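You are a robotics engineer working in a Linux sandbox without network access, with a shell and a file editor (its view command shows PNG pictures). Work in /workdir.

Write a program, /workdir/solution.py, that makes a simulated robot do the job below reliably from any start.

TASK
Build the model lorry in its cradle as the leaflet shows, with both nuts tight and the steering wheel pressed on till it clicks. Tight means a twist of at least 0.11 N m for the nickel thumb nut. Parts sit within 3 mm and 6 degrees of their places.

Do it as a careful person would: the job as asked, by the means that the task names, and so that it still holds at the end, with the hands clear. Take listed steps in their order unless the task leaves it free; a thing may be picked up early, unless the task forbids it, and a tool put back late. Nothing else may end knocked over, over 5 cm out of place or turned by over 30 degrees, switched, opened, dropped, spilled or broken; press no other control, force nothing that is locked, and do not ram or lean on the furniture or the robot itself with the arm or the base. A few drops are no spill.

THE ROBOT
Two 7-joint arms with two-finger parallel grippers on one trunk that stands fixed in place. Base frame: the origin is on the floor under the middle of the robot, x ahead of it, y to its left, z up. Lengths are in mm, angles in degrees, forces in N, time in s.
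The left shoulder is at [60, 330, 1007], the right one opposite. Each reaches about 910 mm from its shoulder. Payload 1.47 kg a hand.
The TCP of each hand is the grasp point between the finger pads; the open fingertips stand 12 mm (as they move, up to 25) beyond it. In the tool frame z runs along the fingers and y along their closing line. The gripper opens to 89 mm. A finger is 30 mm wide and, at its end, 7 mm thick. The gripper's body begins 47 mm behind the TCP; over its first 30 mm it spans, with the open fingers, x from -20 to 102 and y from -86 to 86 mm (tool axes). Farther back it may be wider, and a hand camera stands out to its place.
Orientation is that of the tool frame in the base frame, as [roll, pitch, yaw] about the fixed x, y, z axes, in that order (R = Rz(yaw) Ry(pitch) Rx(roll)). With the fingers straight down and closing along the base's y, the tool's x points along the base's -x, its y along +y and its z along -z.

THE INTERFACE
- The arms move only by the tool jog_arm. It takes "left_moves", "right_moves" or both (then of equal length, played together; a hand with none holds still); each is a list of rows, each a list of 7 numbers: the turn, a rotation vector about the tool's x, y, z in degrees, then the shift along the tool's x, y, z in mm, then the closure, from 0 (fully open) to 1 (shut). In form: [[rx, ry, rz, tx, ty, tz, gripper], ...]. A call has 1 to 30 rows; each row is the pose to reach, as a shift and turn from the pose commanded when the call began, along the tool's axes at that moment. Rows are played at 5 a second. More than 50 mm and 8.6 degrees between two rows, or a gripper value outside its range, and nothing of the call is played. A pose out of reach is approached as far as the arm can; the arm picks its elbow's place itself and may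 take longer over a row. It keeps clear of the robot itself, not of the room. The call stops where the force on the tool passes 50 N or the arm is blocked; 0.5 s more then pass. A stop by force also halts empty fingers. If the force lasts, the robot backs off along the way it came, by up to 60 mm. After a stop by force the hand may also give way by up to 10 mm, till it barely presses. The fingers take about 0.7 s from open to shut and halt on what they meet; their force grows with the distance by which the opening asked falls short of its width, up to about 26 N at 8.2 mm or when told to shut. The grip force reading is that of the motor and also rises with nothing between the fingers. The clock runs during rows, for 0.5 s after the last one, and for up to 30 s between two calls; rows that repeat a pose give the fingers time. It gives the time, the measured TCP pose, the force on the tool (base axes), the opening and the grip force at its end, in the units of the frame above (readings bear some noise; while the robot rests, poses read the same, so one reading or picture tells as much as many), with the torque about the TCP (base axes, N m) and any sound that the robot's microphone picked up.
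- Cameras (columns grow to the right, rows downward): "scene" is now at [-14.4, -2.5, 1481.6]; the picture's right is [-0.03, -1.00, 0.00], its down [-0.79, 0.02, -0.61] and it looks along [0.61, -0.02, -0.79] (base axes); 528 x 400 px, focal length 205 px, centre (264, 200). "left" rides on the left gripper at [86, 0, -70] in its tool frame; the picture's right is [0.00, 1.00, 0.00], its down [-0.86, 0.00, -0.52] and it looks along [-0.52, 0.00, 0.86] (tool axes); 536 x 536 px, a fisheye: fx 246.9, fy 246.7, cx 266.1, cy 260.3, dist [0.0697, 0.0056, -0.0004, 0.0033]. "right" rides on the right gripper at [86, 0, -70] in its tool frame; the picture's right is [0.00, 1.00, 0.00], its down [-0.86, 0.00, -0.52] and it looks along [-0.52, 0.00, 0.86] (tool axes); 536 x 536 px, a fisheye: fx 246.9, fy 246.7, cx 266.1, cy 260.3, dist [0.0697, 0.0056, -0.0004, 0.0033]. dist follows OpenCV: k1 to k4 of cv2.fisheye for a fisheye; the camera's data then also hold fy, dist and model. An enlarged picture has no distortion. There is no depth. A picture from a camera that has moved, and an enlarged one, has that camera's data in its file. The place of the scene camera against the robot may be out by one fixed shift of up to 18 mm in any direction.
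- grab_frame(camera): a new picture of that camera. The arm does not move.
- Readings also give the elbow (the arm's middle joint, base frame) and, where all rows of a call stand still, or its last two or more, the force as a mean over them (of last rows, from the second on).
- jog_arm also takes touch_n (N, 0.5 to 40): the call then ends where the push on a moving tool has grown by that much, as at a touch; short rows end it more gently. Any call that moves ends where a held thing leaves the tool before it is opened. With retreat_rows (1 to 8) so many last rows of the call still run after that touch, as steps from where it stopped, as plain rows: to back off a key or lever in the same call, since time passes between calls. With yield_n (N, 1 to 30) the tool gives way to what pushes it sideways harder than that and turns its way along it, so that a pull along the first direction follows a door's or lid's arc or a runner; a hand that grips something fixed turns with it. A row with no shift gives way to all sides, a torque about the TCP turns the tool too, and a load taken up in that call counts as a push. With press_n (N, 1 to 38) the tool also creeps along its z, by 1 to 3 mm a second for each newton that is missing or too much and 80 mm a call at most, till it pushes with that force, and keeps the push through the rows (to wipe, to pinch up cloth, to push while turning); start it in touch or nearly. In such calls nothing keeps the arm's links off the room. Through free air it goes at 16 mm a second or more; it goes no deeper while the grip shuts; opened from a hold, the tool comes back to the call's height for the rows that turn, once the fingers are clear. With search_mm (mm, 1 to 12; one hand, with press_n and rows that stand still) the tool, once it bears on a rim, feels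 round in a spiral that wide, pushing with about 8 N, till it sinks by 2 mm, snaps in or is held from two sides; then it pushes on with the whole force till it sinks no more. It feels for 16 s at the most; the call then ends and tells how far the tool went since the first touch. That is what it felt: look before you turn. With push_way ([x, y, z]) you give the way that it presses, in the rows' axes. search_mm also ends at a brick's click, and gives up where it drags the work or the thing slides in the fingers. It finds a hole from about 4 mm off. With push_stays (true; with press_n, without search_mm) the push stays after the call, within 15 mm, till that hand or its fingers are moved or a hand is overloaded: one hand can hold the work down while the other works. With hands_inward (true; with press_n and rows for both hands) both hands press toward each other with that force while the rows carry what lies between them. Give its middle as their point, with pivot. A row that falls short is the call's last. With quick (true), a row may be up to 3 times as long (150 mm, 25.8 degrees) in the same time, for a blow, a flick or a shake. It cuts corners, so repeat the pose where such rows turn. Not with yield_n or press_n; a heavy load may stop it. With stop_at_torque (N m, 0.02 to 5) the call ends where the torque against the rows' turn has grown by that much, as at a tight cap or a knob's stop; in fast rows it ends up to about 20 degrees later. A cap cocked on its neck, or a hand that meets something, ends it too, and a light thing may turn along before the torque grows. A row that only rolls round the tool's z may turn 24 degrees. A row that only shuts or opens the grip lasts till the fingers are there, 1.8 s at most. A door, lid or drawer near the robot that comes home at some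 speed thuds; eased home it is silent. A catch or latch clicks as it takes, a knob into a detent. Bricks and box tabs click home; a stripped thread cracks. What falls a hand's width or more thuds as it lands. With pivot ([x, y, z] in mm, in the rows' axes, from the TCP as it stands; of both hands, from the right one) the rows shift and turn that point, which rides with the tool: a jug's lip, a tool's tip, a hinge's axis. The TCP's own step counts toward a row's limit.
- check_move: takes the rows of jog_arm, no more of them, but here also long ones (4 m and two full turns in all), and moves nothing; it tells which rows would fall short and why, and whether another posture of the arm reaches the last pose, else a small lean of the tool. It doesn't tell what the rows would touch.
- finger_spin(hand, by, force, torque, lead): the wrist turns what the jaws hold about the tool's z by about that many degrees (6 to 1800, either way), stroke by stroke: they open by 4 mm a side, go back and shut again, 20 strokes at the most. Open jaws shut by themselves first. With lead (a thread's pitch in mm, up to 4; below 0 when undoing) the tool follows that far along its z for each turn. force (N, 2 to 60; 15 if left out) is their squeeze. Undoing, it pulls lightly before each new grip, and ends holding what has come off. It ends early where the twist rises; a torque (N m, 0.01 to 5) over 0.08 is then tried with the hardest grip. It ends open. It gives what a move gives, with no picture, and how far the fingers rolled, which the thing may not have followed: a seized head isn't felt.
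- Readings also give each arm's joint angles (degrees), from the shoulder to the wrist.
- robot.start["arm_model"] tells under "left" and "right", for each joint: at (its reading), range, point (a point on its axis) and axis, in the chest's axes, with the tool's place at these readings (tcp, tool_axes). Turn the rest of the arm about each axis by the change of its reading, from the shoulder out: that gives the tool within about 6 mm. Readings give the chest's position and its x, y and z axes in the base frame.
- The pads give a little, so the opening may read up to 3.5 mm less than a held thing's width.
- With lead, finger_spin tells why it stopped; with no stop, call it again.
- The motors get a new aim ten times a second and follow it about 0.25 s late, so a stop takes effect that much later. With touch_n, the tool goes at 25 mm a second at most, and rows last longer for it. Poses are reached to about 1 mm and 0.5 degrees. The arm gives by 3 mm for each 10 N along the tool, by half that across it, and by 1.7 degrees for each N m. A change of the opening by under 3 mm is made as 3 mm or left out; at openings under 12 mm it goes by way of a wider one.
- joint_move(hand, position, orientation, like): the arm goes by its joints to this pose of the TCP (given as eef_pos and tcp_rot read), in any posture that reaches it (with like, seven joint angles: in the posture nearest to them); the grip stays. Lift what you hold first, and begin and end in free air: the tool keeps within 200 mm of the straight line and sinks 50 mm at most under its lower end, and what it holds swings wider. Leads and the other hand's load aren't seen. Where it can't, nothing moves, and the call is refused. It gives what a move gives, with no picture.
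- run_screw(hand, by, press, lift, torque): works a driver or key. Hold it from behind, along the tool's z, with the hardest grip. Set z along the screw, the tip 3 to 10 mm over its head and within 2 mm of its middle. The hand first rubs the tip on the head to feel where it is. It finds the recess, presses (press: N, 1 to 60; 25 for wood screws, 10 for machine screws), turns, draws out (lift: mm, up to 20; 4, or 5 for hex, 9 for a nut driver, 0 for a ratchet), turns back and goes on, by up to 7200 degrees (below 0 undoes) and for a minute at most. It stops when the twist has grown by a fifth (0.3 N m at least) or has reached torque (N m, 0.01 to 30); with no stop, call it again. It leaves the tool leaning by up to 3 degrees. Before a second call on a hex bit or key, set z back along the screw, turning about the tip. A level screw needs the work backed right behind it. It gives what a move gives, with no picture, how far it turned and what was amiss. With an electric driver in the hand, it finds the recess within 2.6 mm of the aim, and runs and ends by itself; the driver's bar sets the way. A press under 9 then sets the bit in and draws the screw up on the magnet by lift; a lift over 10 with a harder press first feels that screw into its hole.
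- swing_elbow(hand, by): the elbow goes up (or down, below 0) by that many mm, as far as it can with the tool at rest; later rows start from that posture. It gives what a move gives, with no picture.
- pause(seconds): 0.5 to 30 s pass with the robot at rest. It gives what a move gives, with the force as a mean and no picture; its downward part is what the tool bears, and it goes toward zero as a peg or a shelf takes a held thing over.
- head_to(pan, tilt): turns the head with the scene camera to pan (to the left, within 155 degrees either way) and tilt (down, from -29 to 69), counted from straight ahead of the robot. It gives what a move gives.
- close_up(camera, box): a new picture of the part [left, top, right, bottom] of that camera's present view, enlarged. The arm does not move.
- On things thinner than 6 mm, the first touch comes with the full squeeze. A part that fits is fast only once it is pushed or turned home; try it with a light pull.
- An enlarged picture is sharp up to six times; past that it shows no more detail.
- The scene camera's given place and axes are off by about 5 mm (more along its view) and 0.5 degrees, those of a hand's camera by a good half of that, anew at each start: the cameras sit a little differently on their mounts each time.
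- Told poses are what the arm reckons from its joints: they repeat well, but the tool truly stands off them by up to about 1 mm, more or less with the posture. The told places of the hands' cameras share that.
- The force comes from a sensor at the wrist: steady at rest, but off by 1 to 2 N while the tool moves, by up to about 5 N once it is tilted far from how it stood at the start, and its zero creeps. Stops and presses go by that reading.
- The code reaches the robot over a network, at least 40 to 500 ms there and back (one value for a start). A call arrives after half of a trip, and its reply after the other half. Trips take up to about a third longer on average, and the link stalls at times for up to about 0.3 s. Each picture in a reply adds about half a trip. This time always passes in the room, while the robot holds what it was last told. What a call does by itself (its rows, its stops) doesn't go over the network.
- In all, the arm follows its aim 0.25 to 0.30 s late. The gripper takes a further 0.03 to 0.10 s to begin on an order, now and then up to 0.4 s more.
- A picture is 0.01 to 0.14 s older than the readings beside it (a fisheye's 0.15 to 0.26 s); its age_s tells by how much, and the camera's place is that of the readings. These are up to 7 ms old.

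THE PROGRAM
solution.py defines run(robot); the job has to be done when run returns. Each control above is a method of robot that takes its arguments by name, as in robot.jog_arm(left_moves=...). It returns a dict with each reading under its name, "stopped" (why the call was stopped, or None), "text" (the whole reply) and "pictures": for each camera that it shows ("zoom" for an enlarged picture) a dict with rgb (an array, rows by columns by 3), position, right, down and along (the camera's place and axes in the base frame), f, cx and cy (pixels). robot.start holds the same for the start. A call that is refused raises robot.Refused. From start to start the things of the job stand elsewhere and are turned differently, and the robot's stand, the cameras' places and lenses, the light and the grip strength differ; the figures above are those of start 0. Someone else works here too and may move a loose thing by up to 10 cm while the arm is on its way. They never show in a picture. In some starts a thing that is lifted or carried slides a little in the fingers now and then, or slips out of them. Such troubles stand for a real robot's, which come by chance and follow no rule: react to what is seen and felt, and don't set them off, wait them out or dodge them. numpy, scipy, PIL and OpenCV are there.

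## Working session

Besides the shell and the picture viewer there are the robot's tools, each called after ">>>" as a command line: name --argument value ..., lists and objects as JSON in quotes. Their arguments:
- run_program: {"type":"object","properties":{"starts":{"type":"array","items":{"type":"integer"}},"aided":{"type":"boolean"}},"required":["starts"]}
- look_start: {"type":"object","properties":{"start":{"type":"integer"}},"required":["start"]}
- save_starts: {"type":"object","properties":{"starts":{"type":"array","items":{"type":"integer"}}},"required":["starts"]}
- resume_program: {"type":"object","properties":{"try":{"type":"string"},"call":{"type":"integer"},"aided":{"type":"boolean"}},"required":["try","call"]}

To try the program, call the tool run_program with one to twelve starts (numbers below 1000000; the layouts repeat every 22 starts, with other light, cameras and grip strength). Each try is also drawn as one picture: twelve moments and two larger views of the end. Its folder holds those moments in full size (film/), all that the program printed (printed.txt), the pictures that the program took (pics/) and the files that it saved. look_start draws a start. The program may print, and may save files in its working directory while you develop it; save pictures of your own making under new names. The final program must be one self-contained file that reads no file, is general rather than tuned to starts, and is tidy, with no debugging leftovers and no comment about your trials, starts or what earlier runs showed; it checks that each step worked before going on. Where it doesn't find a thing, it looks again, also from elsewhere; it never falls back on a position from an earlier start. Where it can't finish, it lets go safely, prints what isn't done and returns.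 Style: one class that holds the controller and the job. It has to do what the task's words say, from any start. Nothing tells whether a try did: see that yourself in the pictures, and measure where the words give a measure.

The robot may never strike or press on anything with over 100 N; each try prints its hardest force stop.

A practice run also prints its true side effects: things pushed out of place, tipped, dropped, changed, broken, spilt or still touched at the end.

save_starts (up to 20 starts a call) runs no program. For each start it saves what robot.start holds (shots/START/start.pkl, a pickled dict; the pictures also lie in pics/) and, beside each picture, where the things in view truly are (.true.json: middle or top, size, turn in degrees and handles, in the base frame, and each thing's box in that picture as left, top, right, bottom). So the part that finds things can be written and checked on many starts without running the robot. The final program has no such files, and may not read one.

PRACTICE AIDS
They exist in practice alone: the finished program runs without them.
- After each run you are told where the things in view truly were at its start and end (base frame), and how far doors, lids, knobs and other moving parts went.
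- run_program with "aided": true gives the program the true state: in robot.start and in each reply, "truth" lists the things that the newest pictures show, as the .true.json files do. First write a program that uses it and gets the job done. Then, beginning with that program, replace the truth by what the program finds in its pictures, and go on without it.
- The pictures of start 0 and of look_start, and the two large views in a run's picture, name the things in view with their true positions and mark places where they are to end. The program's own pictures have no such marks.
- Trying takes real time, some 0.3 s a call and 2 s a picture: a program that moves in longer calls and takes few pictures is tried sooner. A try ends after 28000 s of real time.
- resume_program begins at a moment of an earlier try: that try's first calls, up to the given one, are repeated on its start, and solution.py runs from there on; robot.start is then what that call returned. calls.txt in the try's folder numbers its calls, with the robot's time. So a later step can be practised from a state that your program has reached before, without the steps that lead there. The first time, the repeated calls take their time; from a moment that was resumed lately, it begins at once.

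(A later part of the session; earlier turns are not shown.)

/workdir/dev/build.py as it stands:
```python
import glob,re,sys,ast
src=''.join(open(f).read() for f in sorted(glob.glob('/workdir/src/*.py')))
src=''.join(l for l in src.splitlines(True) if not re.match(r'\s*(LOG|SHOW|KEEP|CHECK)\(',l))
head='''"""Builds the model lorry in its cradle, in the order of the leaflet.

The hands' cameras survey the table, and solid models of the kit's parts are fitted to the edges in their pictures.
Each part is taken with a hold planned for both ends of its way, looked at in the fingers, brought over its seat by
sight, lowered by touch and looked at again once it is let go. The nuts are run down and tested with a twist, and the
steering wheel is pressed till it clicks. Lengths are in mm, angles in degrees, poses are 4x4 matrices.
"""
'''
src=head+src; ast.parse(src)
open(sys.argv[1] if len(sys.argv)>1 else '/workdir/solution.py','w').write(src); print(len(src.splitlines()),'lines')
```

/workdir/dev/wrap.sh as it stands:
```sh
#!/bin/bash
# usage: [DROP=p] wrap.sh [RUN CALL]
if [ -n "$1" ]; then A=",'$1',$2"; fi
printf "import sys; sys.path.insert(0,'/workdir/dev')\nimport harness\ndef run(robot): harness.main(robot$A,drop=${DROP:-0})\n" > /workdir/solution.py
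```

```bash
cd /workdir && cat src/5_class.py; sed -n 1425,1450p runs/060_start120/log.txt | cut -c1-220
```

```text
def view_of(picture, usual_tone=None):
    T = flat(*picture["position"])
    T[:3, :3] = Rotation.from_matrix(np.array([picture[name] for name in ("right", "down", "along")]).T).as_matrix()
    return SimpleNamespace(rgb=picture["rgb"], pose=T, fx=picture["f"], fy=picture.get("fy", picture["f"]),
                           cx=picture["cx"], cy=picture["cy"], dist=picture.get("dist"), screens=[], mask=None,
                           tone=tone_of(picture["rgb"], usual_tone))


# ---------------------------------------------------------------- the controller and the job

SURE, SEEN = 0.58, 0.47  # the least scores of a close fit: to need no further look, and to count at all
CERTAIN, LIKELY = 0.5, 0.34  # the same for a thing that may lie any way up
SLIDES = ((0.03, [(0, 0, 7, 0, 0, 0)], 0.25),  # how much better a slide must fit, how far it is sought, and its play
          (0.12, [(9, 0, 9, 0, 14, 0), (3, 0, 3, 0, 6, 0)], 2))
FIRM_TWIST, TEST_TWIST = 0.24, 0.15  # N m: the most that a nut is turned with, and what it must then resist


class Setback(Exception):
    """Something did not go as it should; the text says what."""


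class LorryBuilder:
    def __init__(self, robot):
        self.robot = robot
        self.readings = dict(robot.start)
        self.offset = {hand: np.zeros(3) for hand in HANDS}
        self.arm = robot.start["arm_model"]
        self.shoulder = {hand: np.add(robot.start["chest position"], self.arm[hand]["point"][0]) for hand in HANDS}
        self.lens = {hand: view_of(robot.start["pictures"][hand]) for hand in HANDS}
        self.mount_error = {hand: np.eye(4) for hand in HANDS}
        self.opening = {hand: FULL_OPENING for hand in HANDS}
        self.busy_hand = None
        self.held = None
        self.cradle = None
        self.things = []
        self.last_seen = None
        self.likely_poses = []
        self.failed_holds = []
        self.weak_finds = []
        self.searches = 0
        self.others = self.free_top = np.zeros((0, 3))

    # ------------------------------------------------------------ talking to the robot

    def call(self, name, **arguments):
        try:
            reply = getattr(self.robot, name)(**arguments)
        except self.robot.Refused as refusal:
            raise Setback("%s was refused (%s)" % (name, refusal))
        self.readings.update({"heard": "", **reply})
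        return reply

    def tool(self, hand):
        T = flat(*self.readings[hand + "_eef_pos"] + self.offset[hand])
        T[:3, :3] = Rotation.from_euler("xyz", self.readings[hand + "_tcp_rot"], degrees=True).as_matrix()
        return T

    def width(self, hand):
        return self.readings[hand + "_gripper_width"]

    def joints(self, hand):
        return self.readings[hand + "_joint angles"]

    def take_posture(self, hand, angles):
        """Go by the joints to where the robot's model of its arm has the tool at these angles."""
        arm = self.arm[hand]
        T = flat(*self.readings["chest position"])
        for angle, at, point, axis in zip(angles, arm["at"], np.array(arm["point"]), np.array(arm["axis"])):
            T = T @ pose(point, (angle - at) * axis) @ flat(*-point)
        turn = Rotation.from_matrix(T[:3, :3] @ np.transpose(arm["tool_axes"]))
        self.call("joint_move", hand=hand, position=moved(T, arm["tcp"]).tolist(), orientation=turn.as_euler("xyz", degrees=True).tolist(),
                  like=[float(angle) for angle in angles])
        self.mind_grip(hand)

    def play(self, hand, poses, opening=None, **options):
        """Go through the poses, in the arm's steps of 1 mm and half a degree; tells whether it got to the last."""
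        if opening is not None:
            self.opening[hand] = opening
        closure = float(np.clip(1 - self.opening[hand] / FULL_OPENING, 0, 1))
        for first in range(0, len(poses), 30):
            now = self.tool(hand)
            steps = [(np.round(2 * turn_of(T @ inverse(now))) / 2, np.round(T[:3, 3] - now[:3, 3])) for T in poses[first:first + 30]]
            rows = [[*np.ravel(step @ now[:3, :3]).tolist(), closure] for step in steps]
            reply = self.call("jog_arm", **{hand + "_moves": rows}, **options)
            self.mind_grip(hand)
            if reply["stopped"] or any("out of reach" in key for key in reply):
                return False
        return True

    def mind_grip(self, hand):
        """If the held thing has left its place in the fingers, open them so that they take nothing along."""
        if self.held is None:
            return
        if self.width(hand) > max(self.held.width - 4, 0.5) and "left the tool" not in (self.readings["stopped"] or ""):
            return
        thing, self.held = self.held, None
        thing.pose = self.tool(hand) @ inverse(thing.grip)
        self.set_jaws(hand, opening_for(thing.width + 2))
        self.forget(thing)
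        raise Setback("the %s slipped out of the fingers" % thing.kind.name)

    def follow(self, hand, stations, opening=None, step=45.0, **options):
        """Go from station to station in straight lines."""
        stations = [self.tool(hand), *stations]
        poses = [T for start, end in zip(stations, stations[1:]) for T in between(start, end, step)]
        return self.play(hand, poses + poses[-1:], opening, **options)

    def set_jaws(self, hand, opening):
        self.play(hand, [self.tool(hand)] * 2, opening)

    def picture(self, hand, point=None, size=None):
        """A picture by the hand's camera: all of it, or `size` mm across round a point."""
        if point is None:
            picture = self.call("grab_frame", camera=hand)["pictures"][hand]
        else:
            lens = SimpleNamespace(**{**vars(self.lens[hand]), "pose": self.tool(hand) @ CAMERA_MOUNT})
            half = np.arctan2(size / 2, np.linalg.norm(point - lens.pose[:3, 3])) * lens.fx
            middle = np.clip(project(lens, [point])[0], half + 45, np.array(lens.rgb.shape[1::-1]) - half - 45)
            corners = [int(round(value)) for value in (*(middle - half), *(middle + half))]
            picture = self.call("close_up", camera=hand, box=corners)["pictures"]["zoom"]
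        view = view_of(picture, self.lens[hand].tone)
        self.lens[hand].tone = view.tone
        view.tool = view.pose @ inverse(CAMERA_MOUNT)
        self.offset[hand] = view.tool[:3, 3] - self.readings[hand + "_eef_pos"]
        view.pose = view.pose @ self.mount_error[hand]
        view.screens = [(hand_screen(self.width(hand)), view.tool)]
        return view

    # ------------------------------------------------------------ moving about

    @property
    def level(self):
        return self.cradle.pose[2, 3]

    def bearing(self, hand, point):
        return heading(point - self.shoulder[hand])

    def things_but(self, *without):
        return [thing for thing in self.things if not any(thing is other for other in without)]

    def cloud(self, *without):
        """Points on all known things but these."""
        return np.vstack([moved(thing.pose, thing.kind.shape.cloud) for thing in self.things_but(*without)])

    def within_reach(self, hand, tool):
        """The pose, drawn towards or pushed away from the shoulder as far as the arm needs."""
        outward = flat(yaw=self.bearing(hand, tool[:3, 3]))[:3, 0]
        while stretch_of(self.shoulder[hand], tool) > 642 and (tool[:3, 3] - self.shoulder[hand]) @ outward > 300:
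            tool = flat(*-3 * outward) @ tool
        while (tool[:3, 3] - 247 * tool[:3, 2] - self.shoulder[hand]) @ outward < 212:
            tool = flat(*3 * outward) @ tool
        return tool

    def sweep(self, hand, start, end):
        """Poses from start to end that keep the wrist away from the end of its roll, and bent while it turns."""
        first, last = angles_of(start), angles_of(end)
        roll = self.bearing(hand, start[:3, 3]) - SENSE[hand] * self.joints(hand)[6]
        first[0] = roll + wrap(first[0] - roll)
        last[0] = self.bearing(hand, end[:3, 3]) + wrap(last[0] - self.bearing(hand, end[:3, 3]))
        count = int(max(gap_between(start, end)[0] / 42, np.linalg.norm(last - first) / 7.5)) + 2
        yaws, leans, sides = np.linspace(first, last, count).T
        most = np.maximum(*(abs(lean) - 2 * abs(yaws - yaw) for yaw, lean, _ in (first, last))).clip(25)
        return list(map(tool_pose, np.linspace(start[:3, 3], end[:3, 3], count), yaws, leans.clip(-most, most), sides))

    def bulk(self, hand, opening):
        """The boxes of the hand and of what it holds."""
        if self.held is None:
            return hand_boxes(*sorted((self.width(hand), opening)))
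        corners = moved(inverse(self.held.grip), self.held.kind.shape.corners)
        (x0, y0, z0), (x1, y1, z1) = corners.min(0), corners.max(0)
        return np.vstack([hand_boxes(self.width(hand), self.width(hand)), (x0, x1, 0, max(-y0, y1), z0, z1)])

    def away(self, hand, tool):
        """The way to get clear of tall things: up, and for a hand that is far out, back."""
        outward = (tool[:3, 3] - self.shoulder[hand]) * (1, 1, 0)
        far = np.clip((np.linalg.norm(outward) - 350) / 200, 0, 1)
        return (1 - 0.6 * far) * UP - far * outward / np.linalg.norm(outward)

    def raised_clear(self, hand, tool, opening=None):
        """The pose, raised and drawn back till the hand and its load are clear of all things."""
        boxes = self.bulk(hand, self.opening[hand] if opening is None else opening)
        cloud = self.cloud(self.held)
        for _ in range(100):
            reached = self.within_reach(hand, tool)
            if clearance(reached, boxes, cloud) < 13 or lowest_of(reached, boxes) < self.level + 5:
                tool = flat(z=4) @ tool
            elif clearance(reached, boxes, self.others) < 8:
                tool = flat(*6 * self.away(hand, tool)) @ tool
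            else:
                break
        return reached

    def travel(self, hand, goal, opening=None):
        """Bring the hand to a pose, starting again from a plain posture if a joint runs out of way."""
        if self.busy_hand not in (None, hand):
            self.park(self.busy_hand)
        self.busy_hand = hand
        if self.flipped(hand):
            self.unwind(hand)
        arrived = self.cross(hand, goal, opening)
        if not self.readings["stopped"] and (not arrived or self.flipped(hand) or abs(self.joints(hand)[0]) > 160):
            self.unwind(hand)
            arrived = self.cross(hand, goal, opening)
        if not arrived:
            raise Setback("the %s arm was stopped on its way" % hand)

    def cross(self, hand, goal, opening=None):
        """Go up, across over the things and round whatever is tall, and down to the goal; tells whether it got there."""
        boxes = self.bulk(hand, self.opening[hand] if opening is None else opening)
        way, cloud = self.sweep(hand, self.tool(hand), goal), thinned(self.cloud(self.held), np.full(3, 1e4))
        height = min(way[0][2, 3], goal[2, 3])
        while True:
            raised = [self.within_reach(hand, flat(z=max(height - T[2, 3], 0)) @ T) for T in way]
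            if all(clearance(T, boxes, cloud) > 12 and lowest_of(T, boxes) > self.level + 12 for T in raised):
                break
            height += 6
        pulls, aways = np.zeros(len(raised)), [self.away(hand, T) for T in raised]
        for i in range(1, len(raised) - 1):
            while clearance(flat(*pulls[i] * aways[i]) @ raised[i], boxes, self.others) < 15 and pulls[i] < 250:
                pulls[i] += 10
        pulls[1:-1] = np.maximum(pulls[1:-1], np.maximum(pulls[2:], pulls[:-2]) - 15)
        stations = [self.within_reach(hand, flat(*pull * away) @ T) for pull, away, T in zip(pulls, aways, raised)]
        straight_up = [flat(z=min(raised[0][2, 3] - way[0][2, 3], 45)) @ way[0]]
        straight_down = [flat(z=min(raised[-1][2, 3] - goal[2, 3], 45)) @ goal]
        return self.follow(hand, straight_up) and self.follow(hand, stations + straight_down + [goal], opening)

    def park(self, hand):
        bearing = 20 if hand == "left" else -60
        place = self.shoulder[hand] + flat(yaw=bearing)[:3, 0] * 300
        self.travel(hand, tool_pose((*place[:2], self.level + 360), bearing))
        self.busy_hand = None

    def winding(self, hand):
        """How far the shoulder joint is from facing the hand."""
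        return self.joints(hand)[0] - SENSE[hand] * self.bearing(hand, self.tool(hand)[:3, 3])

    def flipped(self, hand):
        """Whether the wrist has gone over backwards, where it has little way."""
        return abs(self.joints(hand)[4]) > 90 and self.joints(hand)[5] < -30

    def unwind(self, hand):
        """Get clear of the table and take a plain posture, with the upper arm upright and all else facing the hand."""
        facing = np.clip(SENSE[hand] * self.bearing(hand, self.tool(hand)[:3, 3]), -60, 45)
        bearing, own_side = SENSE[hand] * facing, -SENSE[hand] * LEFT
        home = tool_pose((*(self.shoulder[hand] + flat(yaw=bearing)[:3, 0] * 455)[:2], self.level + 330), bearing)
        for escape in (self.away(hand, self.tool(hand)), own_side + UP, AHEAD + UP / 2, own_side + AHEAD, UP, UP):
            if self.flipped(hand):
                tool = flat(z=40) @ self.tool(hand)
                self.follow(hand, [tool, self.within_reach(hand, flat(z=max(self.level + 260 - tool[2, 3], 0)) @ tool)])
                for twist, roll in (self.joints(hand)[4::2], (0, 0)):
                    self.take_posture(hand, (facing, -38, 0, 145, twist, 0, roll))
            if self.cross(hand, self.raised_clear(hand, home)) and not self.flipped(hand):
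                self.call("swing_elbow", hand=hand, by=400)
                LOG('unwinding', np.round(self.joints(hand)))
                return self.take_posture(hand, (facing, -5, 0, 106, 0, 79, 0))
            self.follow(hand, [flat(*25 * escape) @ self.tool(hand)], touch_n=4)
        raise Setback("the %s arm is stuck" % hand)
971 1308/1826 jog_a r 20  [521.6, -72.6, 832.0] [179.9, -0.3, 29.2] w 89.0 F [-0.9, 0.5, -0.2] [-26, 40, 64, 111, -44, 57, 29]  
973 1309/1827 jog_a r 2  [521.6, -72.6, 832.0] [179.9, -0.3, 29.2] w 89.0 F [-1.0, 0.3, -0.2] [-26, 40, 64, 111, -44, 57, 29]  
974 1310/1832 jog_a r 20  [521.4, -72.4, 831.9] [179.8, -0.1, 144.1] w 89.0 F [-1.0, 0.3, -0.2] [-33, 57, 78, 109, -60, 70, -77]  
   locate radiator 0.88 [522.05 -73.13 756.79] 0.0
   sits [133.58 -92.2  -43.62] [  0.     0.   -52.92] aside 162.3 rise -43.6
976 1322/1842 jog_a r 2  [521.5, -72.4, 832.0] [179.8, -0.1, 144.1] w 89.0 F [-0.9, 0.3, -0.1] [-33, 57, 78, 109, -60, 70, -77]  
977 1323/1847 jog_a r 22  [432.1, -232.3, 874.1] [-179.8, 0.2, 14.8] w 89.0 F [-1.2, 0.6, -0.2] [-88, 31, 106, 140, -37, 55, 28]  
   lorry 0.56 [ 0.23 -1.2   1.21] [-0.03 -0.01  0.13]
   placed bonnet [0.71 0.72 0.71 0.73]
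   sits [0.02 0.04 0.21] [0.23 0.83 0.35] aside 0.3 rise 0.6
   sits [0.02 0.04 0.21] [0.23 0.83 0.35] aside 0.3 rise 0.6
plan radiator ('right', 'c4.2 w36', 'tip', array([-12. ,   0. ,   5.9]), array([37.72, -0.  ,  0.  ]), array([90.77, -0.  ,  0.  ]), 'goal 0 room 20.0')
979 1325/1850 jog_a r 2  [432.1, -232.3, 874.1] [-179.8, 0.2, 14.8] w 89.0 F [-1.1, 0.5, -0.1] [-88, 31, 106, 140, -37, 55, 28]  
980 1326/1852 jog_a r 9  [499.3, -213.9, 1070.2] [-179.8, 0.2, 14.8] w 89.0 F [-1.2, 0.7, -0.2] [-78, 26, 108, 104, -24, 85, 20]  
981 1326/1853 swing r 0 {'by': 400} [499.8, -214.0, 1069.2] [-179.8, 0.2, 14.7] w 89.0 F [-1.1, 0.5, -0.2] [-89, 15, 112, 105, -14, 81, 11]  {'right hand out of reach, approached as far as the arm can': 'row 1'}
unwinding [-89.  15. 112. 105. -14.  81.  11.]
982 joint_move REFUSED it found no way there; nothing moved
SETBACK joint_move was refused (it found no way there; nothing moved)
983 1327/1855 jog_a r 2  [499.3, -213.6, 1099.7] [-179.8, 0.1, 14.8] w 89.0 F [-1.0, 0.4, -0.3] [-88, 14, 112, 100, -13, 86, 11]  
plan radiator ('right', 'c4.2 w36', 'tip', array([-12. ,   0. ,   5.9]), array([37.72, -0.  ,  0.  ]), array([90.77, -0.  ,  0.  ]), 'goal 0 room 20.0')
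984 1328/1856 jog_a r 2  [499.2, -213.7, 1099.5] [-179.8, 0.2, 14.8] w 89.0 F [-0.8, 0.4, -0.4] [-88, 14, 112, 100, -13, 86, 11]  
985 1328/1858 jog_a r 5  [500.6, -213.9, 1068.5] [-179.8, 0.2, 14.8] w 89.0 F [-1.0, 0.5, 0.0] [-88, 15, 111, 105, -14, 81, 12]  
986 1329/1859 swing r 0 {'by': 400} [500.6, -213.8, 1068.4] [-179.8, 0.2, 14.8] w 89.0 F [-1.2, 0.6, 0.0] [-102, 9, 122, 105, -8, 80, 6]  {'right hand out of reach, approached as far as the arm can': 'row 1'}
unwinding [-102.    9.  122.  105.   -8.   80.    6.]
987 1330/1862 joint r 0  [498.0, -214.0, 1067.5] [-179.9, 0.1, 15.0] w 89.0 F [-1.5, 0.6, 0.1] [10, -5, 4, 106, 0, 79, 0]  
988 1330/1864 jog_a r 2  [498.1, -213.8, 1067.3] [-180.0, 0.1, 15.0] w 89.0 F [-1.4, 0.5, 0.1] [10, -5, 4, 106, 0, 79, 0]  
```

```bash
cd /workdir && python3 dev/ev.py 060_start110 > /tmp/e110.txt; grep -n "SETBACK\|INJECT" /tmp/e110.txt
```

```text
111:318 INJECT end board height 49.0 w 0.0
112:319 SETBACK the end board slipped out of the fingers
146:397 SETBACK the fingers met something beside the end board
156:422 SETBACK the fingers met something beside the end board
201:518 INJECT seat height 71.0 w 21.6
202:519 SETBACK the seat slipped out of the fingers
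242:612 INJECT radiator height 73.0 w 26.3
243:613 SETBACK the radiator slipped out of the fingers
```

```bash
cd /workdir && sed -n 111,175p /tmp/e110.txt
```

```text
318 INJECT end board height 49.0 w 0.0
319 SETBACK the end board slipped out of the fingers
322 search end board [[756.68, -208.75, 754.29]]
331 locate end board 0.85 [755.54 -209.4 749.89] 69.43
331 sits [16.31 125.95 -49.3] [-55.08 -51.97 75.11] aside 126.7 rise -48.4
331 sits [16.31 230.25 -49.3] [-55.08 -51.97 75.11] aside 231.0 rise -48.4
331 plan end board (right, c7.3 w1, tip, [5.16, 0, 4.79], [-46.2, 20, -0], [47.05, 20, 0], goal 0 room 11.2) (+1)
334 refit end board [0.22 0.81 0.81] [-2.3 -1.57 -0.02] 0.08
334 plan end board (right, c7.0 w1, tip, [5.16, 0, 4.79], [-46.12, 20, -0], [47.05, 20, 0], goal 0 room 11.2) 
340 grasp [-0.29 0.59 -0.23]
342 kept 0.42
345 kept 0.51
348 down 0.4
350 placed end board [0.8 0.79 0.73 0.72]
350 sits [-0.27 0.78 -0.21] [0.88 -0.08 0.71] aside 0.6 rise -0.2
353 placed end board [0.78 0.78 0.78 0.78]
353 sits [-0.49 0.59 -0.02] [0.61 0.29 0.7] aside 0.6 rise 0.1
353 sits [-0.49 0.59 -0.02] [0.61 0.29 0.7] aside 0.6 rise 0.1
353 plan end board (right, c4.6 w41, tip, [0, -3.24, 10.92], [43.81, 0.57, 0.06], [88.81, 0.57, 0.06], goal 1 room 4.0) (+8)
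356 refit end board [0.85 0.84 0.85] [-0.63 -0.59 0.01] -0.11
356 plan end board (right, c4.5 w41, tip, [0, -3.24, 10.92], [43.7, 0.57, 0.06], [88.81, 0.57, 0.06], goal 1 room 4.0) 
362 grasp [-0.16 0.09 0.24]
371 search end board [[547.8, -204.52, 750.38], [602.66, -110.21, 758.13], [522.13, -37.48, 777.15]]
380 locate end board 1.08 [547.49 -205.21 739.87] 90.0
380 sits [131.71 66.93 -54.85] [-84.23 37.45 -37.45] aside 161.3 rise -54.0
383 placed end board [0.72 0.71 0.69 0.67]
383 sits [-0.29 0.25 -0.32] [0.01 0.08 0.45] aside 0.4 rise -0.3
383 sits [-0.29 0.25 -0.32] [0.01 0.08 0.45] aside 0.4 rise -0.3
387 REACH row 1'}

383 plan end board (right, c22.1 w41, tip, [0, -14.25, 9.95], [89.01, 70, -0], [137.16, -20, 0], goal 0 room 20.0) 
387 unwinding [-93 10 118 105 -9 80 7]
388 joint_move
390 refit end board [0.95 0.95 0.95] [1.01 1.24 0.24] 0.11
390 plan end board (right, c21.8 w41, tip, [0, -14.25, 9.95], [89.11, 70, -0], [137.16, -20, 0], goal 0 room 20.0) 
397 SETBACK the fingers met something beside the end board
400 search end board [[548.36, -204.12, 750.38], [600.24, -109.0, 764.55]]
409 locate end board 1.14 [547.87 -204.86 739.87] 90.0
409 sits [130.29 66.66 -53.46] [-84.21 37.52 -37.52] aside 159.9 rise -52.6
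412 placed end board [0.73 0.73 0.72 0.69]
412 sits [-0.28 0.34 -0.14] [-0.18 -0.13 0.4] aside 0.5 rise -0.1
412 sits [-0.28 0.34 -0.14] [-0.18 -0.13 0.4] aside 0.5 rise -0.1
412 plan end board (right, c24.1 w41, tip, [0, -14.25, 9.95], [89.14, 70, 0], [137.24, -20, 0], goal 0 room 20.0) 
415 refit end board [0.97 0.97 0.97] [0.62 0.72 0.19] -0.03
415 plan end board (right, c23.8 w41, tip, [0, -14.25, 9.95], [89.11, 70, 0], [137.24, -20, 0], goal 0 room 20.0) 
422 SETBACK the fingers met something beside the end board
425 search end board [[548.4, -204.35, 750.38], [599.41, -108.19, 764.46], [521.16, -34.9, 775.98]]
434 locate end board 1.09 [547.9 -204.94 739.87] 90.0
434 sits [151.52 85.26 -54.36] [84.19 -37.58 -37.58] aside 160.2 rise -53.5
437 placed end board [0.68 0.68 0.67 0.65]
437 sits [-0.23 0.38 -0.12] [0.02 -0.25 0.23] aside 0.5 rise -0.0
437 sits [-0.23 0.38 -0.12] [0.02 -0.25 0.23] aside 0.5 rise -0.0
437 plan end board (right, c24.4 w41, tip, [-0, 9.86, 11.83], [89.14, 40, 0], [137.18, -50, 0], goal 0 room 20.0) 
440 refit end board [0.95 0.95 0.95] [0.19 0.22 0.02] -0.05
440 plan end board (right, c24.2 w41, tip, [-0, 9.86, 11.83], [89.08, 40, 0], [137.18, -50, 0], goal 0 room 20.0) 
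446 grasp [0.33 -0.3 0.42]
448 kept 0.54
451 kept 0.68
456 down 0.4
458 placed end board [0.69 0.74 0.74 0.41]
458 sits [-0.29 -1.27 0.99] [0.33 -0.24 0.43] aside 1.4 rise 1.1
458 sits [-0.29 -1.27 0.99] [0.33 -0.24 0.43] aside 1.4 rise 1.1
458 plan side board (right, c3.0 w1, tip, [-0, 0, 9], [133.8, -0, 0], [-43.18, 0, 0], goal 0 room 12.1) (+1)
461 refit side board [0.77 0.72 0.72] [-3.58 -1.83 -0.26] -0.16
461 plan side board (right, c2.3 w1, tip, [-0, 0, 9], [133.64, 0, -0], [-43.18, 0, 0], goal 0 room 12.1) 
```

```bash
cd /workdir && grep -E "^(39[0-8]|41[5-9]|42[0-3]|44[0-6]) " runs/060_start110/log.txt | cut -c1-260; sed -n 1,200p src/4_plan.py
```

```text
390 639/843 jog_a r 22  [548.3, -230.4, 807.1] [179.8, -70.5, 89.0] w 64.7 F [-1.8, 0.2, -2.2] [1, 39, -17, 112, 76, 87, -152]  
392 643/845 jog_a r 2  [548.3, -230.4, 807.1] [179.8, -70.5, 89.0] w 64.7 F [-1.8, 0.2, -2.4] [1, 39, -17, 112, 76, 87, -152]  
393 644/847 jog_a r 5  [548.8, -230.1, 771.2] [179.8, -70.0, 89.5] w 54.9 F [-1.6, 0.3, -2.1] [0, 44, -15, 109, 77, 86, -155]  
394 644/848 jog_a r 2 {'touch_n': 3} [548.4, -231.0, 768.1] [179.8, -70.0, 89.5] w 54.9 F [-1.7, 0.3, -2.3] [0, 44, -15, 109, 77, 86, -155]  
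395 645/850 jog_a r 12 {'touch_n': 1.5} [548.7, -231.0, 764.2] [179.8, -69.9, 89.5] w 54.9 F [-2.0, 0.2, -1.6] [0, 45, -15, 109, 77, 86, -155] stopped in row 6 (right hand): the force on the tool changed by as muc 
396 645/852 jog_a r 2  [548.7, -231.0, 764.3] [179.8, -70.0, 89.5] w 54.9 F [-1.7, 0.3, -1.6] [0, 45, -15, 109, 77, 86, -155]  
397 646/853 jog_a r 2  [548.1, -231.2, 769.9] [179.8, -70.0, 89.5] w 54.9 F [-1.9, 0.0, -2.1] [0, 44, -15, 109, 76, 86, -155]  
398 646/854 jog_a r 2  [547.7, -231.1, 800.1] [179.9, -70.0, 89.4] w 54.9 F [-1.8, 0.3, -2.2] [0, 40, -16, 111, 75, 87, -152]  
415 674/902 jog_a r 22  [549.0, -232.8, 806.9] [179.0, -69.8, 90.3] w 64.7 F [-1.5, 0.2, -2.2] [-30, 39, 18, 113, 60, 71, -146]  
417 679/904 jog_a r 2  [548.9, -232.8, 806.9] [179.0, -69.8, 90.3] w 64.7 F [-1.5, 0.3, -2.3] [-30, 39, 18, 113, 60, 71, -146]  
418 679/906 jog_a r 5  [548.9, -230.4, 770.6] [-179.8, -69.7, 88.5] w 54.9 F [-1.7, 0.3, -2.3] [-29, 44, 18, 111, 61, 68, -149]  
419 680/907 jog_a r 2 {'touch_n': 3} [548.8, -230.3, 768.4] [-179.7, -70.2, 89.0] w 54.9 F [-1.7, 0.3, -2.2] [-29, 45, 18, 110, 60, 69, -149]  
420 680/909 jog_a r 12 {'touch_n': 1.5} [549.0, -230.3, 764.4] [-179.7, -70.2, 89.0] w 54.9 F [-1.8, 0.3, -2.2] [-29, 45, 18, 110, 60, 69, -149] stopped in row 6 (right hand): the force on the tool changed by as muc 
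421 681/910 jog_a r 2  [549.0, -230.3, 764.4] [-179.8, -70.2, 89.0] w 54.9 F [-1.9, 0.2, -2.0] [-29, 45, 18, 110, 60, 69, -149]  
422 681/912 jog_a r 2  [547.4, -231.2, 771.2] [-179.7, -70.2, 89.0] w 54.9 F [-1.9, 0.1, -2.3] [-30, 44, 18, 111, 60, 69, -149]  
423 682/913 jog_a r 2  [547.8, -230.9, 801.0] [-179.7, -70.2, 89.0] w 54.9 F [-1.7, 0.2, -2.5] [-30, 40, 18, 113, 60, 71, -147]  
440 711/960 jog_a r 16  [548.5, -218.3, 813.7] [-179.8, -40.0, 89.3] w 64.7 F [-1.1, 0.2, -1.6] [-56, 38, 58, 124, 14, 37, -104]  
442 713/963 jog_a r 2  [548.5, -218.4, 813.7] [-179.8, -39.9, 89.3] w 64.7 F [-1.2, 0.3, -1.3] [-56, 38, 58, 124, 14, 37, -104]  
443 714/965 jog_a r 5  [548.4, -218.6, 776.3] [-179.9, -39.9, 88.9] w 54.9 F [-1.2, 0.3, -1.6] [-52, 43, 54, 124, 12, 32, -105]  
444 714/966 jog_a r 2 {'touch_n': 3} [548.3, -218.4, 774.5] [-179.9, -39.9, 88.9] w 54.9 F [-1.3, 0.4, -1.5] [-52, 43, 54, 124, 12, 32, -105]  
445 715/968 jog_a r 12 {'touch_n': 1.5} [548.3, -218.5, 766.7] [-180.0, -39.9, 88.9] w 54.9 F [-1.2, 0.1, -0.9] [-52, 44, 53, 124, 11, 31, -105] stopped in row 10 (right hand): the force on the tool changed by as mu 
446 716/970 jog_a r 2  [548.6, -218.7, 768.2] [-180.0, -39.9, 89.0] w 42.0 F [-1.2, -0.3, 2.2] [-52, 44, 54, 124, 11, 31, -105]  


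# ---------------------------------------------------------------- hands and holds

HANDS = ("left", "right")
SENSE = {"left": -1, "right": 1}  # the arms' joints count as mirror images
FULL_OPENING = 89.0
MOST_TILT = 76
CAMERA_MOUNT = pose((86.3, 0, -70.2), (0, -31.13, 0)) @ flat(yaw=90)


def tool_pose(position, yaw, lean=0.0, side=0.0):
    """The tool pointing down with its camera side towards yaw; lean swings the fingertips that way."""
    T = flat(*position)
    T[:3, :3] = Rotation.from_euler("xyz", (180 + side, -lean, yaw), degrees=True).as_matrix()
    return T


def angles_of(tool):
    roll, pitch, yaw = Rotation.from_matrix(tool[:3, :3]).as_euler("xyz", degrees=True)
    return np.array([yaw, -pitch, wrap(roll - 180)])


def heading(vector):
    return np.degrees(np.arctan2(vector[..., 1], vector[..., 0]))


def radius_of(vector):
    return np.hypot(vector[..., 0], vector[..., 1])


def gap_between(one, other):
    """The distance and the angle between two poses."""
    return np.linalg.norm(one[:3, 3] - other[:3, 3]), np.linalg.norm(turn_of(one @ inverse(other)))


def between(start, end, step=45.0, turn=7.5):
    """Poses along the straight way from start to end, no farther apart than step and turn."""
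    shift, spin = end[:3, 3] - start[:3, 3], turn_of(end @ inverse(start))
    count = int(max(np.linalg.norm(shift) / step, np.linalg.norm(spin) / turn)) + 1
    return [nudged(start, np.r_[shift, spin] * i / count) for i in range(1, count + 1)]


def stretch_of(shoulder, tools):
    """How far the wrist is from the shoulder for tool poses; the straight arm gives 649."""
    offset = tools[..., :3, 3] - 247 * tools[..., :3, 2] - shoulder
    along = (offset * tools[..., :3, 2]).sum(-1)
    return np.hypot(along, np.sqrt((offset ** 2).sum(-1) - along ** 2) - 76)


def strain_of(shoulder, tools):
    """How awkward tool poses are for an arm; infinite where it cannot take them and lift from them."""
    stretch = np.maximum(stretch_of(shoulder, tools), stretch_of(shoulder - 45 * UP, tools))
    wrist = tools[..., :3, 3] - 247 * tools[..., :3, 2] - shoulder
    near = np.minimum(radius_of(wrist), radius_of(tools[..., :3, 3] - shoulder) + 65)
    clear = (near > 215) & (radius_of(wrist + shoulder * (0, 2, 0)) > 240)  # of its own shoulder and of the other one
    roll = abs(wrap(heading(tools[..., :3, 0]) - heading(wrist)))
    tilt = tilt_of(-tools[..., :3, 2])
    strain = tilt / 12 + (np.maximum(stretch - 600, 0) + np.maximum(roll - 115, 0) + np.maximum(280 - near, 0) / 2) / 25
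    return np.where(clear & (stretch < 642) & (roll < 160), strain, np.inf)


def way_out(tool):
    """The steepest way up that keeps a thing between the jaws."""
    way = UP - tool[2, 1] * tool[:3, 1]
    return way / np.linalg.norm(way)


def tip_of(opening):
    """How far the fingertips stand beyond the TCP."""
    return np.interp(opening, (0, 8, 22, 36, 49, 62, 75, 89), (24.5, 25.4, 25.4, 24.7, 23.3, 21, 17.4, 12))


def opening_for(width):
    return np.clip(width + 8, 13, FULL_OPENING)


def hand_boxes(inner, outer):
    """Boxes (x0, x1, y0, y1, z0, z1) round the hand's half on +y, for jaws between two openings. Fingers first."""
    tip = tip_of(inner)
    fingers = [(-15, 15, inner / 2, outer / 2 + thick, tip_of(outer) - high, tip - low)
               for low, high, thick in ((0, 17, 7), (17, 39, 11.5), (39, 50, 16), (50, 60, 30))]
    return np.array([*fingers, (-22, 22, 0, 68 + 0.23 * outer, -115, tip - 60), (-24, 108, 0, 28, -120, -44),
                     (-46, 46, 0, 55, -170, -70), (-55, 55, 0, 55, -310, -170)])


def hand_screen(opening):
    """The parts of the hand that can hide things from its camera."""
    solids = mirrored([box(*bounds) for bounds in hand_boxes(opening + 0.4, opening + 0.4)[:4]], "y")
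    solids += [box(-16, 16, -80, 80, -70, tip_of(opening) - 60), box(-38, 38, -50, 50, -120, -47)]
    return screen_of(solids)


def gaps_to(tools, boxes, points):
    """The distances of points from the hand's boxes; either the tool poses or the points may be many."""
    local = np.einsum("...i,...ij->...j", points - tools[..., :3, 3], tools[..., :3, :3])[..., None, :]
    local[..., 1] = abs(local[..., 1])
    gaps = np.maximum(np.maximum(boxes[:, ::2] - local, local - boxes[:, 1::2]), 0)
    return np.sqrt(np.einsum("...i,...i", gaps, gaps).min(-1))


def nearest_to(tool, boxes, cloud):
    """The distance from the hand's boxes to the nearest of the points, up to 20, and that point."""
    local = (cloud - tool[:3, 3]) @ tool[:3, :3]
    local[:, 1] = abs(local[:, 1])
    near = cloud[((local > boxes[:, ::2].min(0) - 20) & (local < boxes[:, 1::2].max(0) + 20)).all(1)]
    gaps = gaps_to(tool, boxes, near)
    return (min(gaps.min(), 20), near[gaps.argmin()]) if len(near) else (20, None)


def clearance(tool, boxes, cloud):
    return nearest_to(tool, boxes, cloud)[0]


def lowest_of(tools, boxes):
    """The height of the boxes' lowest corner for tool poses."""
    corners = np.vstack([box(x0, x1, -y1, y1, z0, z1) for x0, x1, _, y1, z0, z1 in boxes])
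    return (tools[..., 2, :3] @ corners.T).min(-1) + tools[..., 2, 3]


def thinned(cloud, middle):
    """Fewer points, the more so the farther they are from the middle; the highest of each cell stays."""
    cloud = cloud[np.argsort(-cloud[:, 2])]
    cell = 2.0 ** np.searchsorted((45, 70, 130), np.linalg.norm(cloud[:, :2] - middle[:2], axis=1))
    keys = np.floor(cloud / cell[:, None] / (1.3, 1.3, 3)) @ (1, 4096, 4096 ** 2) + cell * 4096 ** 3
    return cloud[np.unique(keys, return_index=True)[1]]


def holds_of(kind, frame, width):
    """For each way the tool may point at a thing: the places from which it pinches it, and how poor a hold each is."""
    cloud, middle = moved(inverse(frame), kind.shape.cloud), moved(inverse(frame), kind.middle)
    face, back = (cloud[(abs(cloud[:, 1] - y) < 0.35) & (abs(cloud[:, 0]) < 55)] for y in (width / 2, -width / 2))
    gaps, opposite = cKDTree(back[:, ::2]).query(face[:, ::2])
    pairs = np.stack([face, back[opposite]], 1)[gaps < gaps.min() + 3]
    sides = np.ptp(pairs[:, 0, ::2], axis=0)
    thin = kind in BOARDS and sides.min() < 2
    cells = np.round(pairs[:, 0] / (1 if thin else max(2, np.sqrt(sides.prod()) / 14)))
    pairs = pairs[np.unique(cells, axis=0, return_index=True)[1]]
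    for camera_side, lean in itertools.product(HALF_TURN, range(-180, 180, 10)):
        T = tool_pose((0, 0, 0), camera_side, lean)
        ends, weight = pairs @ T[:3, [0, 2]], middle @ T[:3, [0, 2]]
        ends = ends[:, :1 if gaps.min() < 1 else 2]
        spots, depths = ends.mean(1), ends[..., 1].max(1)
        tips = lattice(weight[0] + np.arange(-36, 37, 2), np.arange(depths.min() + 2, depths.max() + 7), 0).reshape(-1, 3)[:, :2]
        aside, depth = np.moveaxis(tips[:, None, None] - ends, -1, 0)
        inset = np.minimum(np.minimum(depth, 35 - depth), 15 - abs(aside)).min(2)
        good = inset.max(1) > (0.3 if thin else 2)
        tips, inset = tips[good], inset[good]
        share = (inset > 0) / (inset > 0).sum(1, keepdims=True)
        centre = share @ spots
        spread = np.sqrt(np.maximum(share @ (spots ** 2).sum(1) - (centre ** 2).sum(1), 0))
        lever = abs((centre - weight) @ (AHEAD @ T[:3, [0, 2]]))
        costs = (0.6 * np.maximum(7 - inset.max(1), 0) + lever / 12 + 6 / (1 + spread)
                 + abs(tips[:, 0] - centre[:, 0]) / 15 + np.maximum(tips[:, 1] - centre[:, 1] - 10, 0) / 30)
        fair = costs < costs.min() + (11 if thin else 5)
        places = moved(frame, (tips[fair] - (0, tip_of(width))) @ T[:3, [0, 2]].T)
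        yield SimpleNamespace(width=width, turn=frame @ T, places=places, costs=costs[fair], insets=inset.max(1)[fair])


def over(spot, kind, T, height):
    """The pose, shifted so that a thing hangs that high over a spot."""
    return flat(*spot - np.r_[moved(T, kind.middle)[:2], moved(T, kind.shape.corners)[:, 2].min() - height]) @ T


def slanted_holds(kind, T):
    """Holds across the long edges of a board that lies at a slant, with the jaws closing level."""
    _, y, z = np.cross(UP, T[:3, 0]) @ T[:3, :3]
    turn = np.arctan2(z, y)
    if kind not in BOARDS or not 0.07 < abs(np.cos(turn)) < 0.65:
        return []
    return list(holds_of(kind, pose(kind.middle, np.degrees(turn) * AHEAD), 28 * abs(np.sin(turn)) + 1.8 * abs(np.cos(turn))))


def cheapest(costs, sides, limit):
    """The hold whose cost, with the strain and crowding on each side, is least and under the limit.

    A side is (tool poses by hold and choice, strains, room so far, boxes, cloud). Each point found to be
    in the way of one candidate is tried on all the others. Gives the cost, the hold and its choices.
    """
    while True:
        burdens = [np.where(room > 1.4, strains + np.maximum(6 / np.maximum(room, 1) - 0.5, 0), np.inf)
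                   for _, strains, room, _, _ in sides]
        totals = costs + sum(burden.min(1) for burden in burdens)
        hold = totals.argmin()
        if totals[hold] >= limit:
            return None
        choices, settled = [burden[hold].argmin() for burden in burdens], True
        for (tools, _, room, boxes, cloud), choice, burden in zip(sides, choices, burdens):
            gap, point = nearest_to(tools[hold, choice], boxes, cloud)
            if gap < 0.97 * min(room[hold, choice], 12):
                alive = (totals - burden.min(1).clip(max=1e6))[:, None] + burden < limit
                room[alive] = np.minimum(room[alive], gaps_to(tools[alive], boxes, point))
                settled = False
        if settled:
            return totals[hold], hold, choices
```

```bash
cd /workdir && DROP=0.3 dev/wrap.sh && cat solution.py && python3 dev/build.py /tmp/built.py
```

```text
import sys; sys.path.insert(0,'/workdir/dev')
import harness
def run(robot): harness.main(robot,drop=0.3)
2258 lines
```

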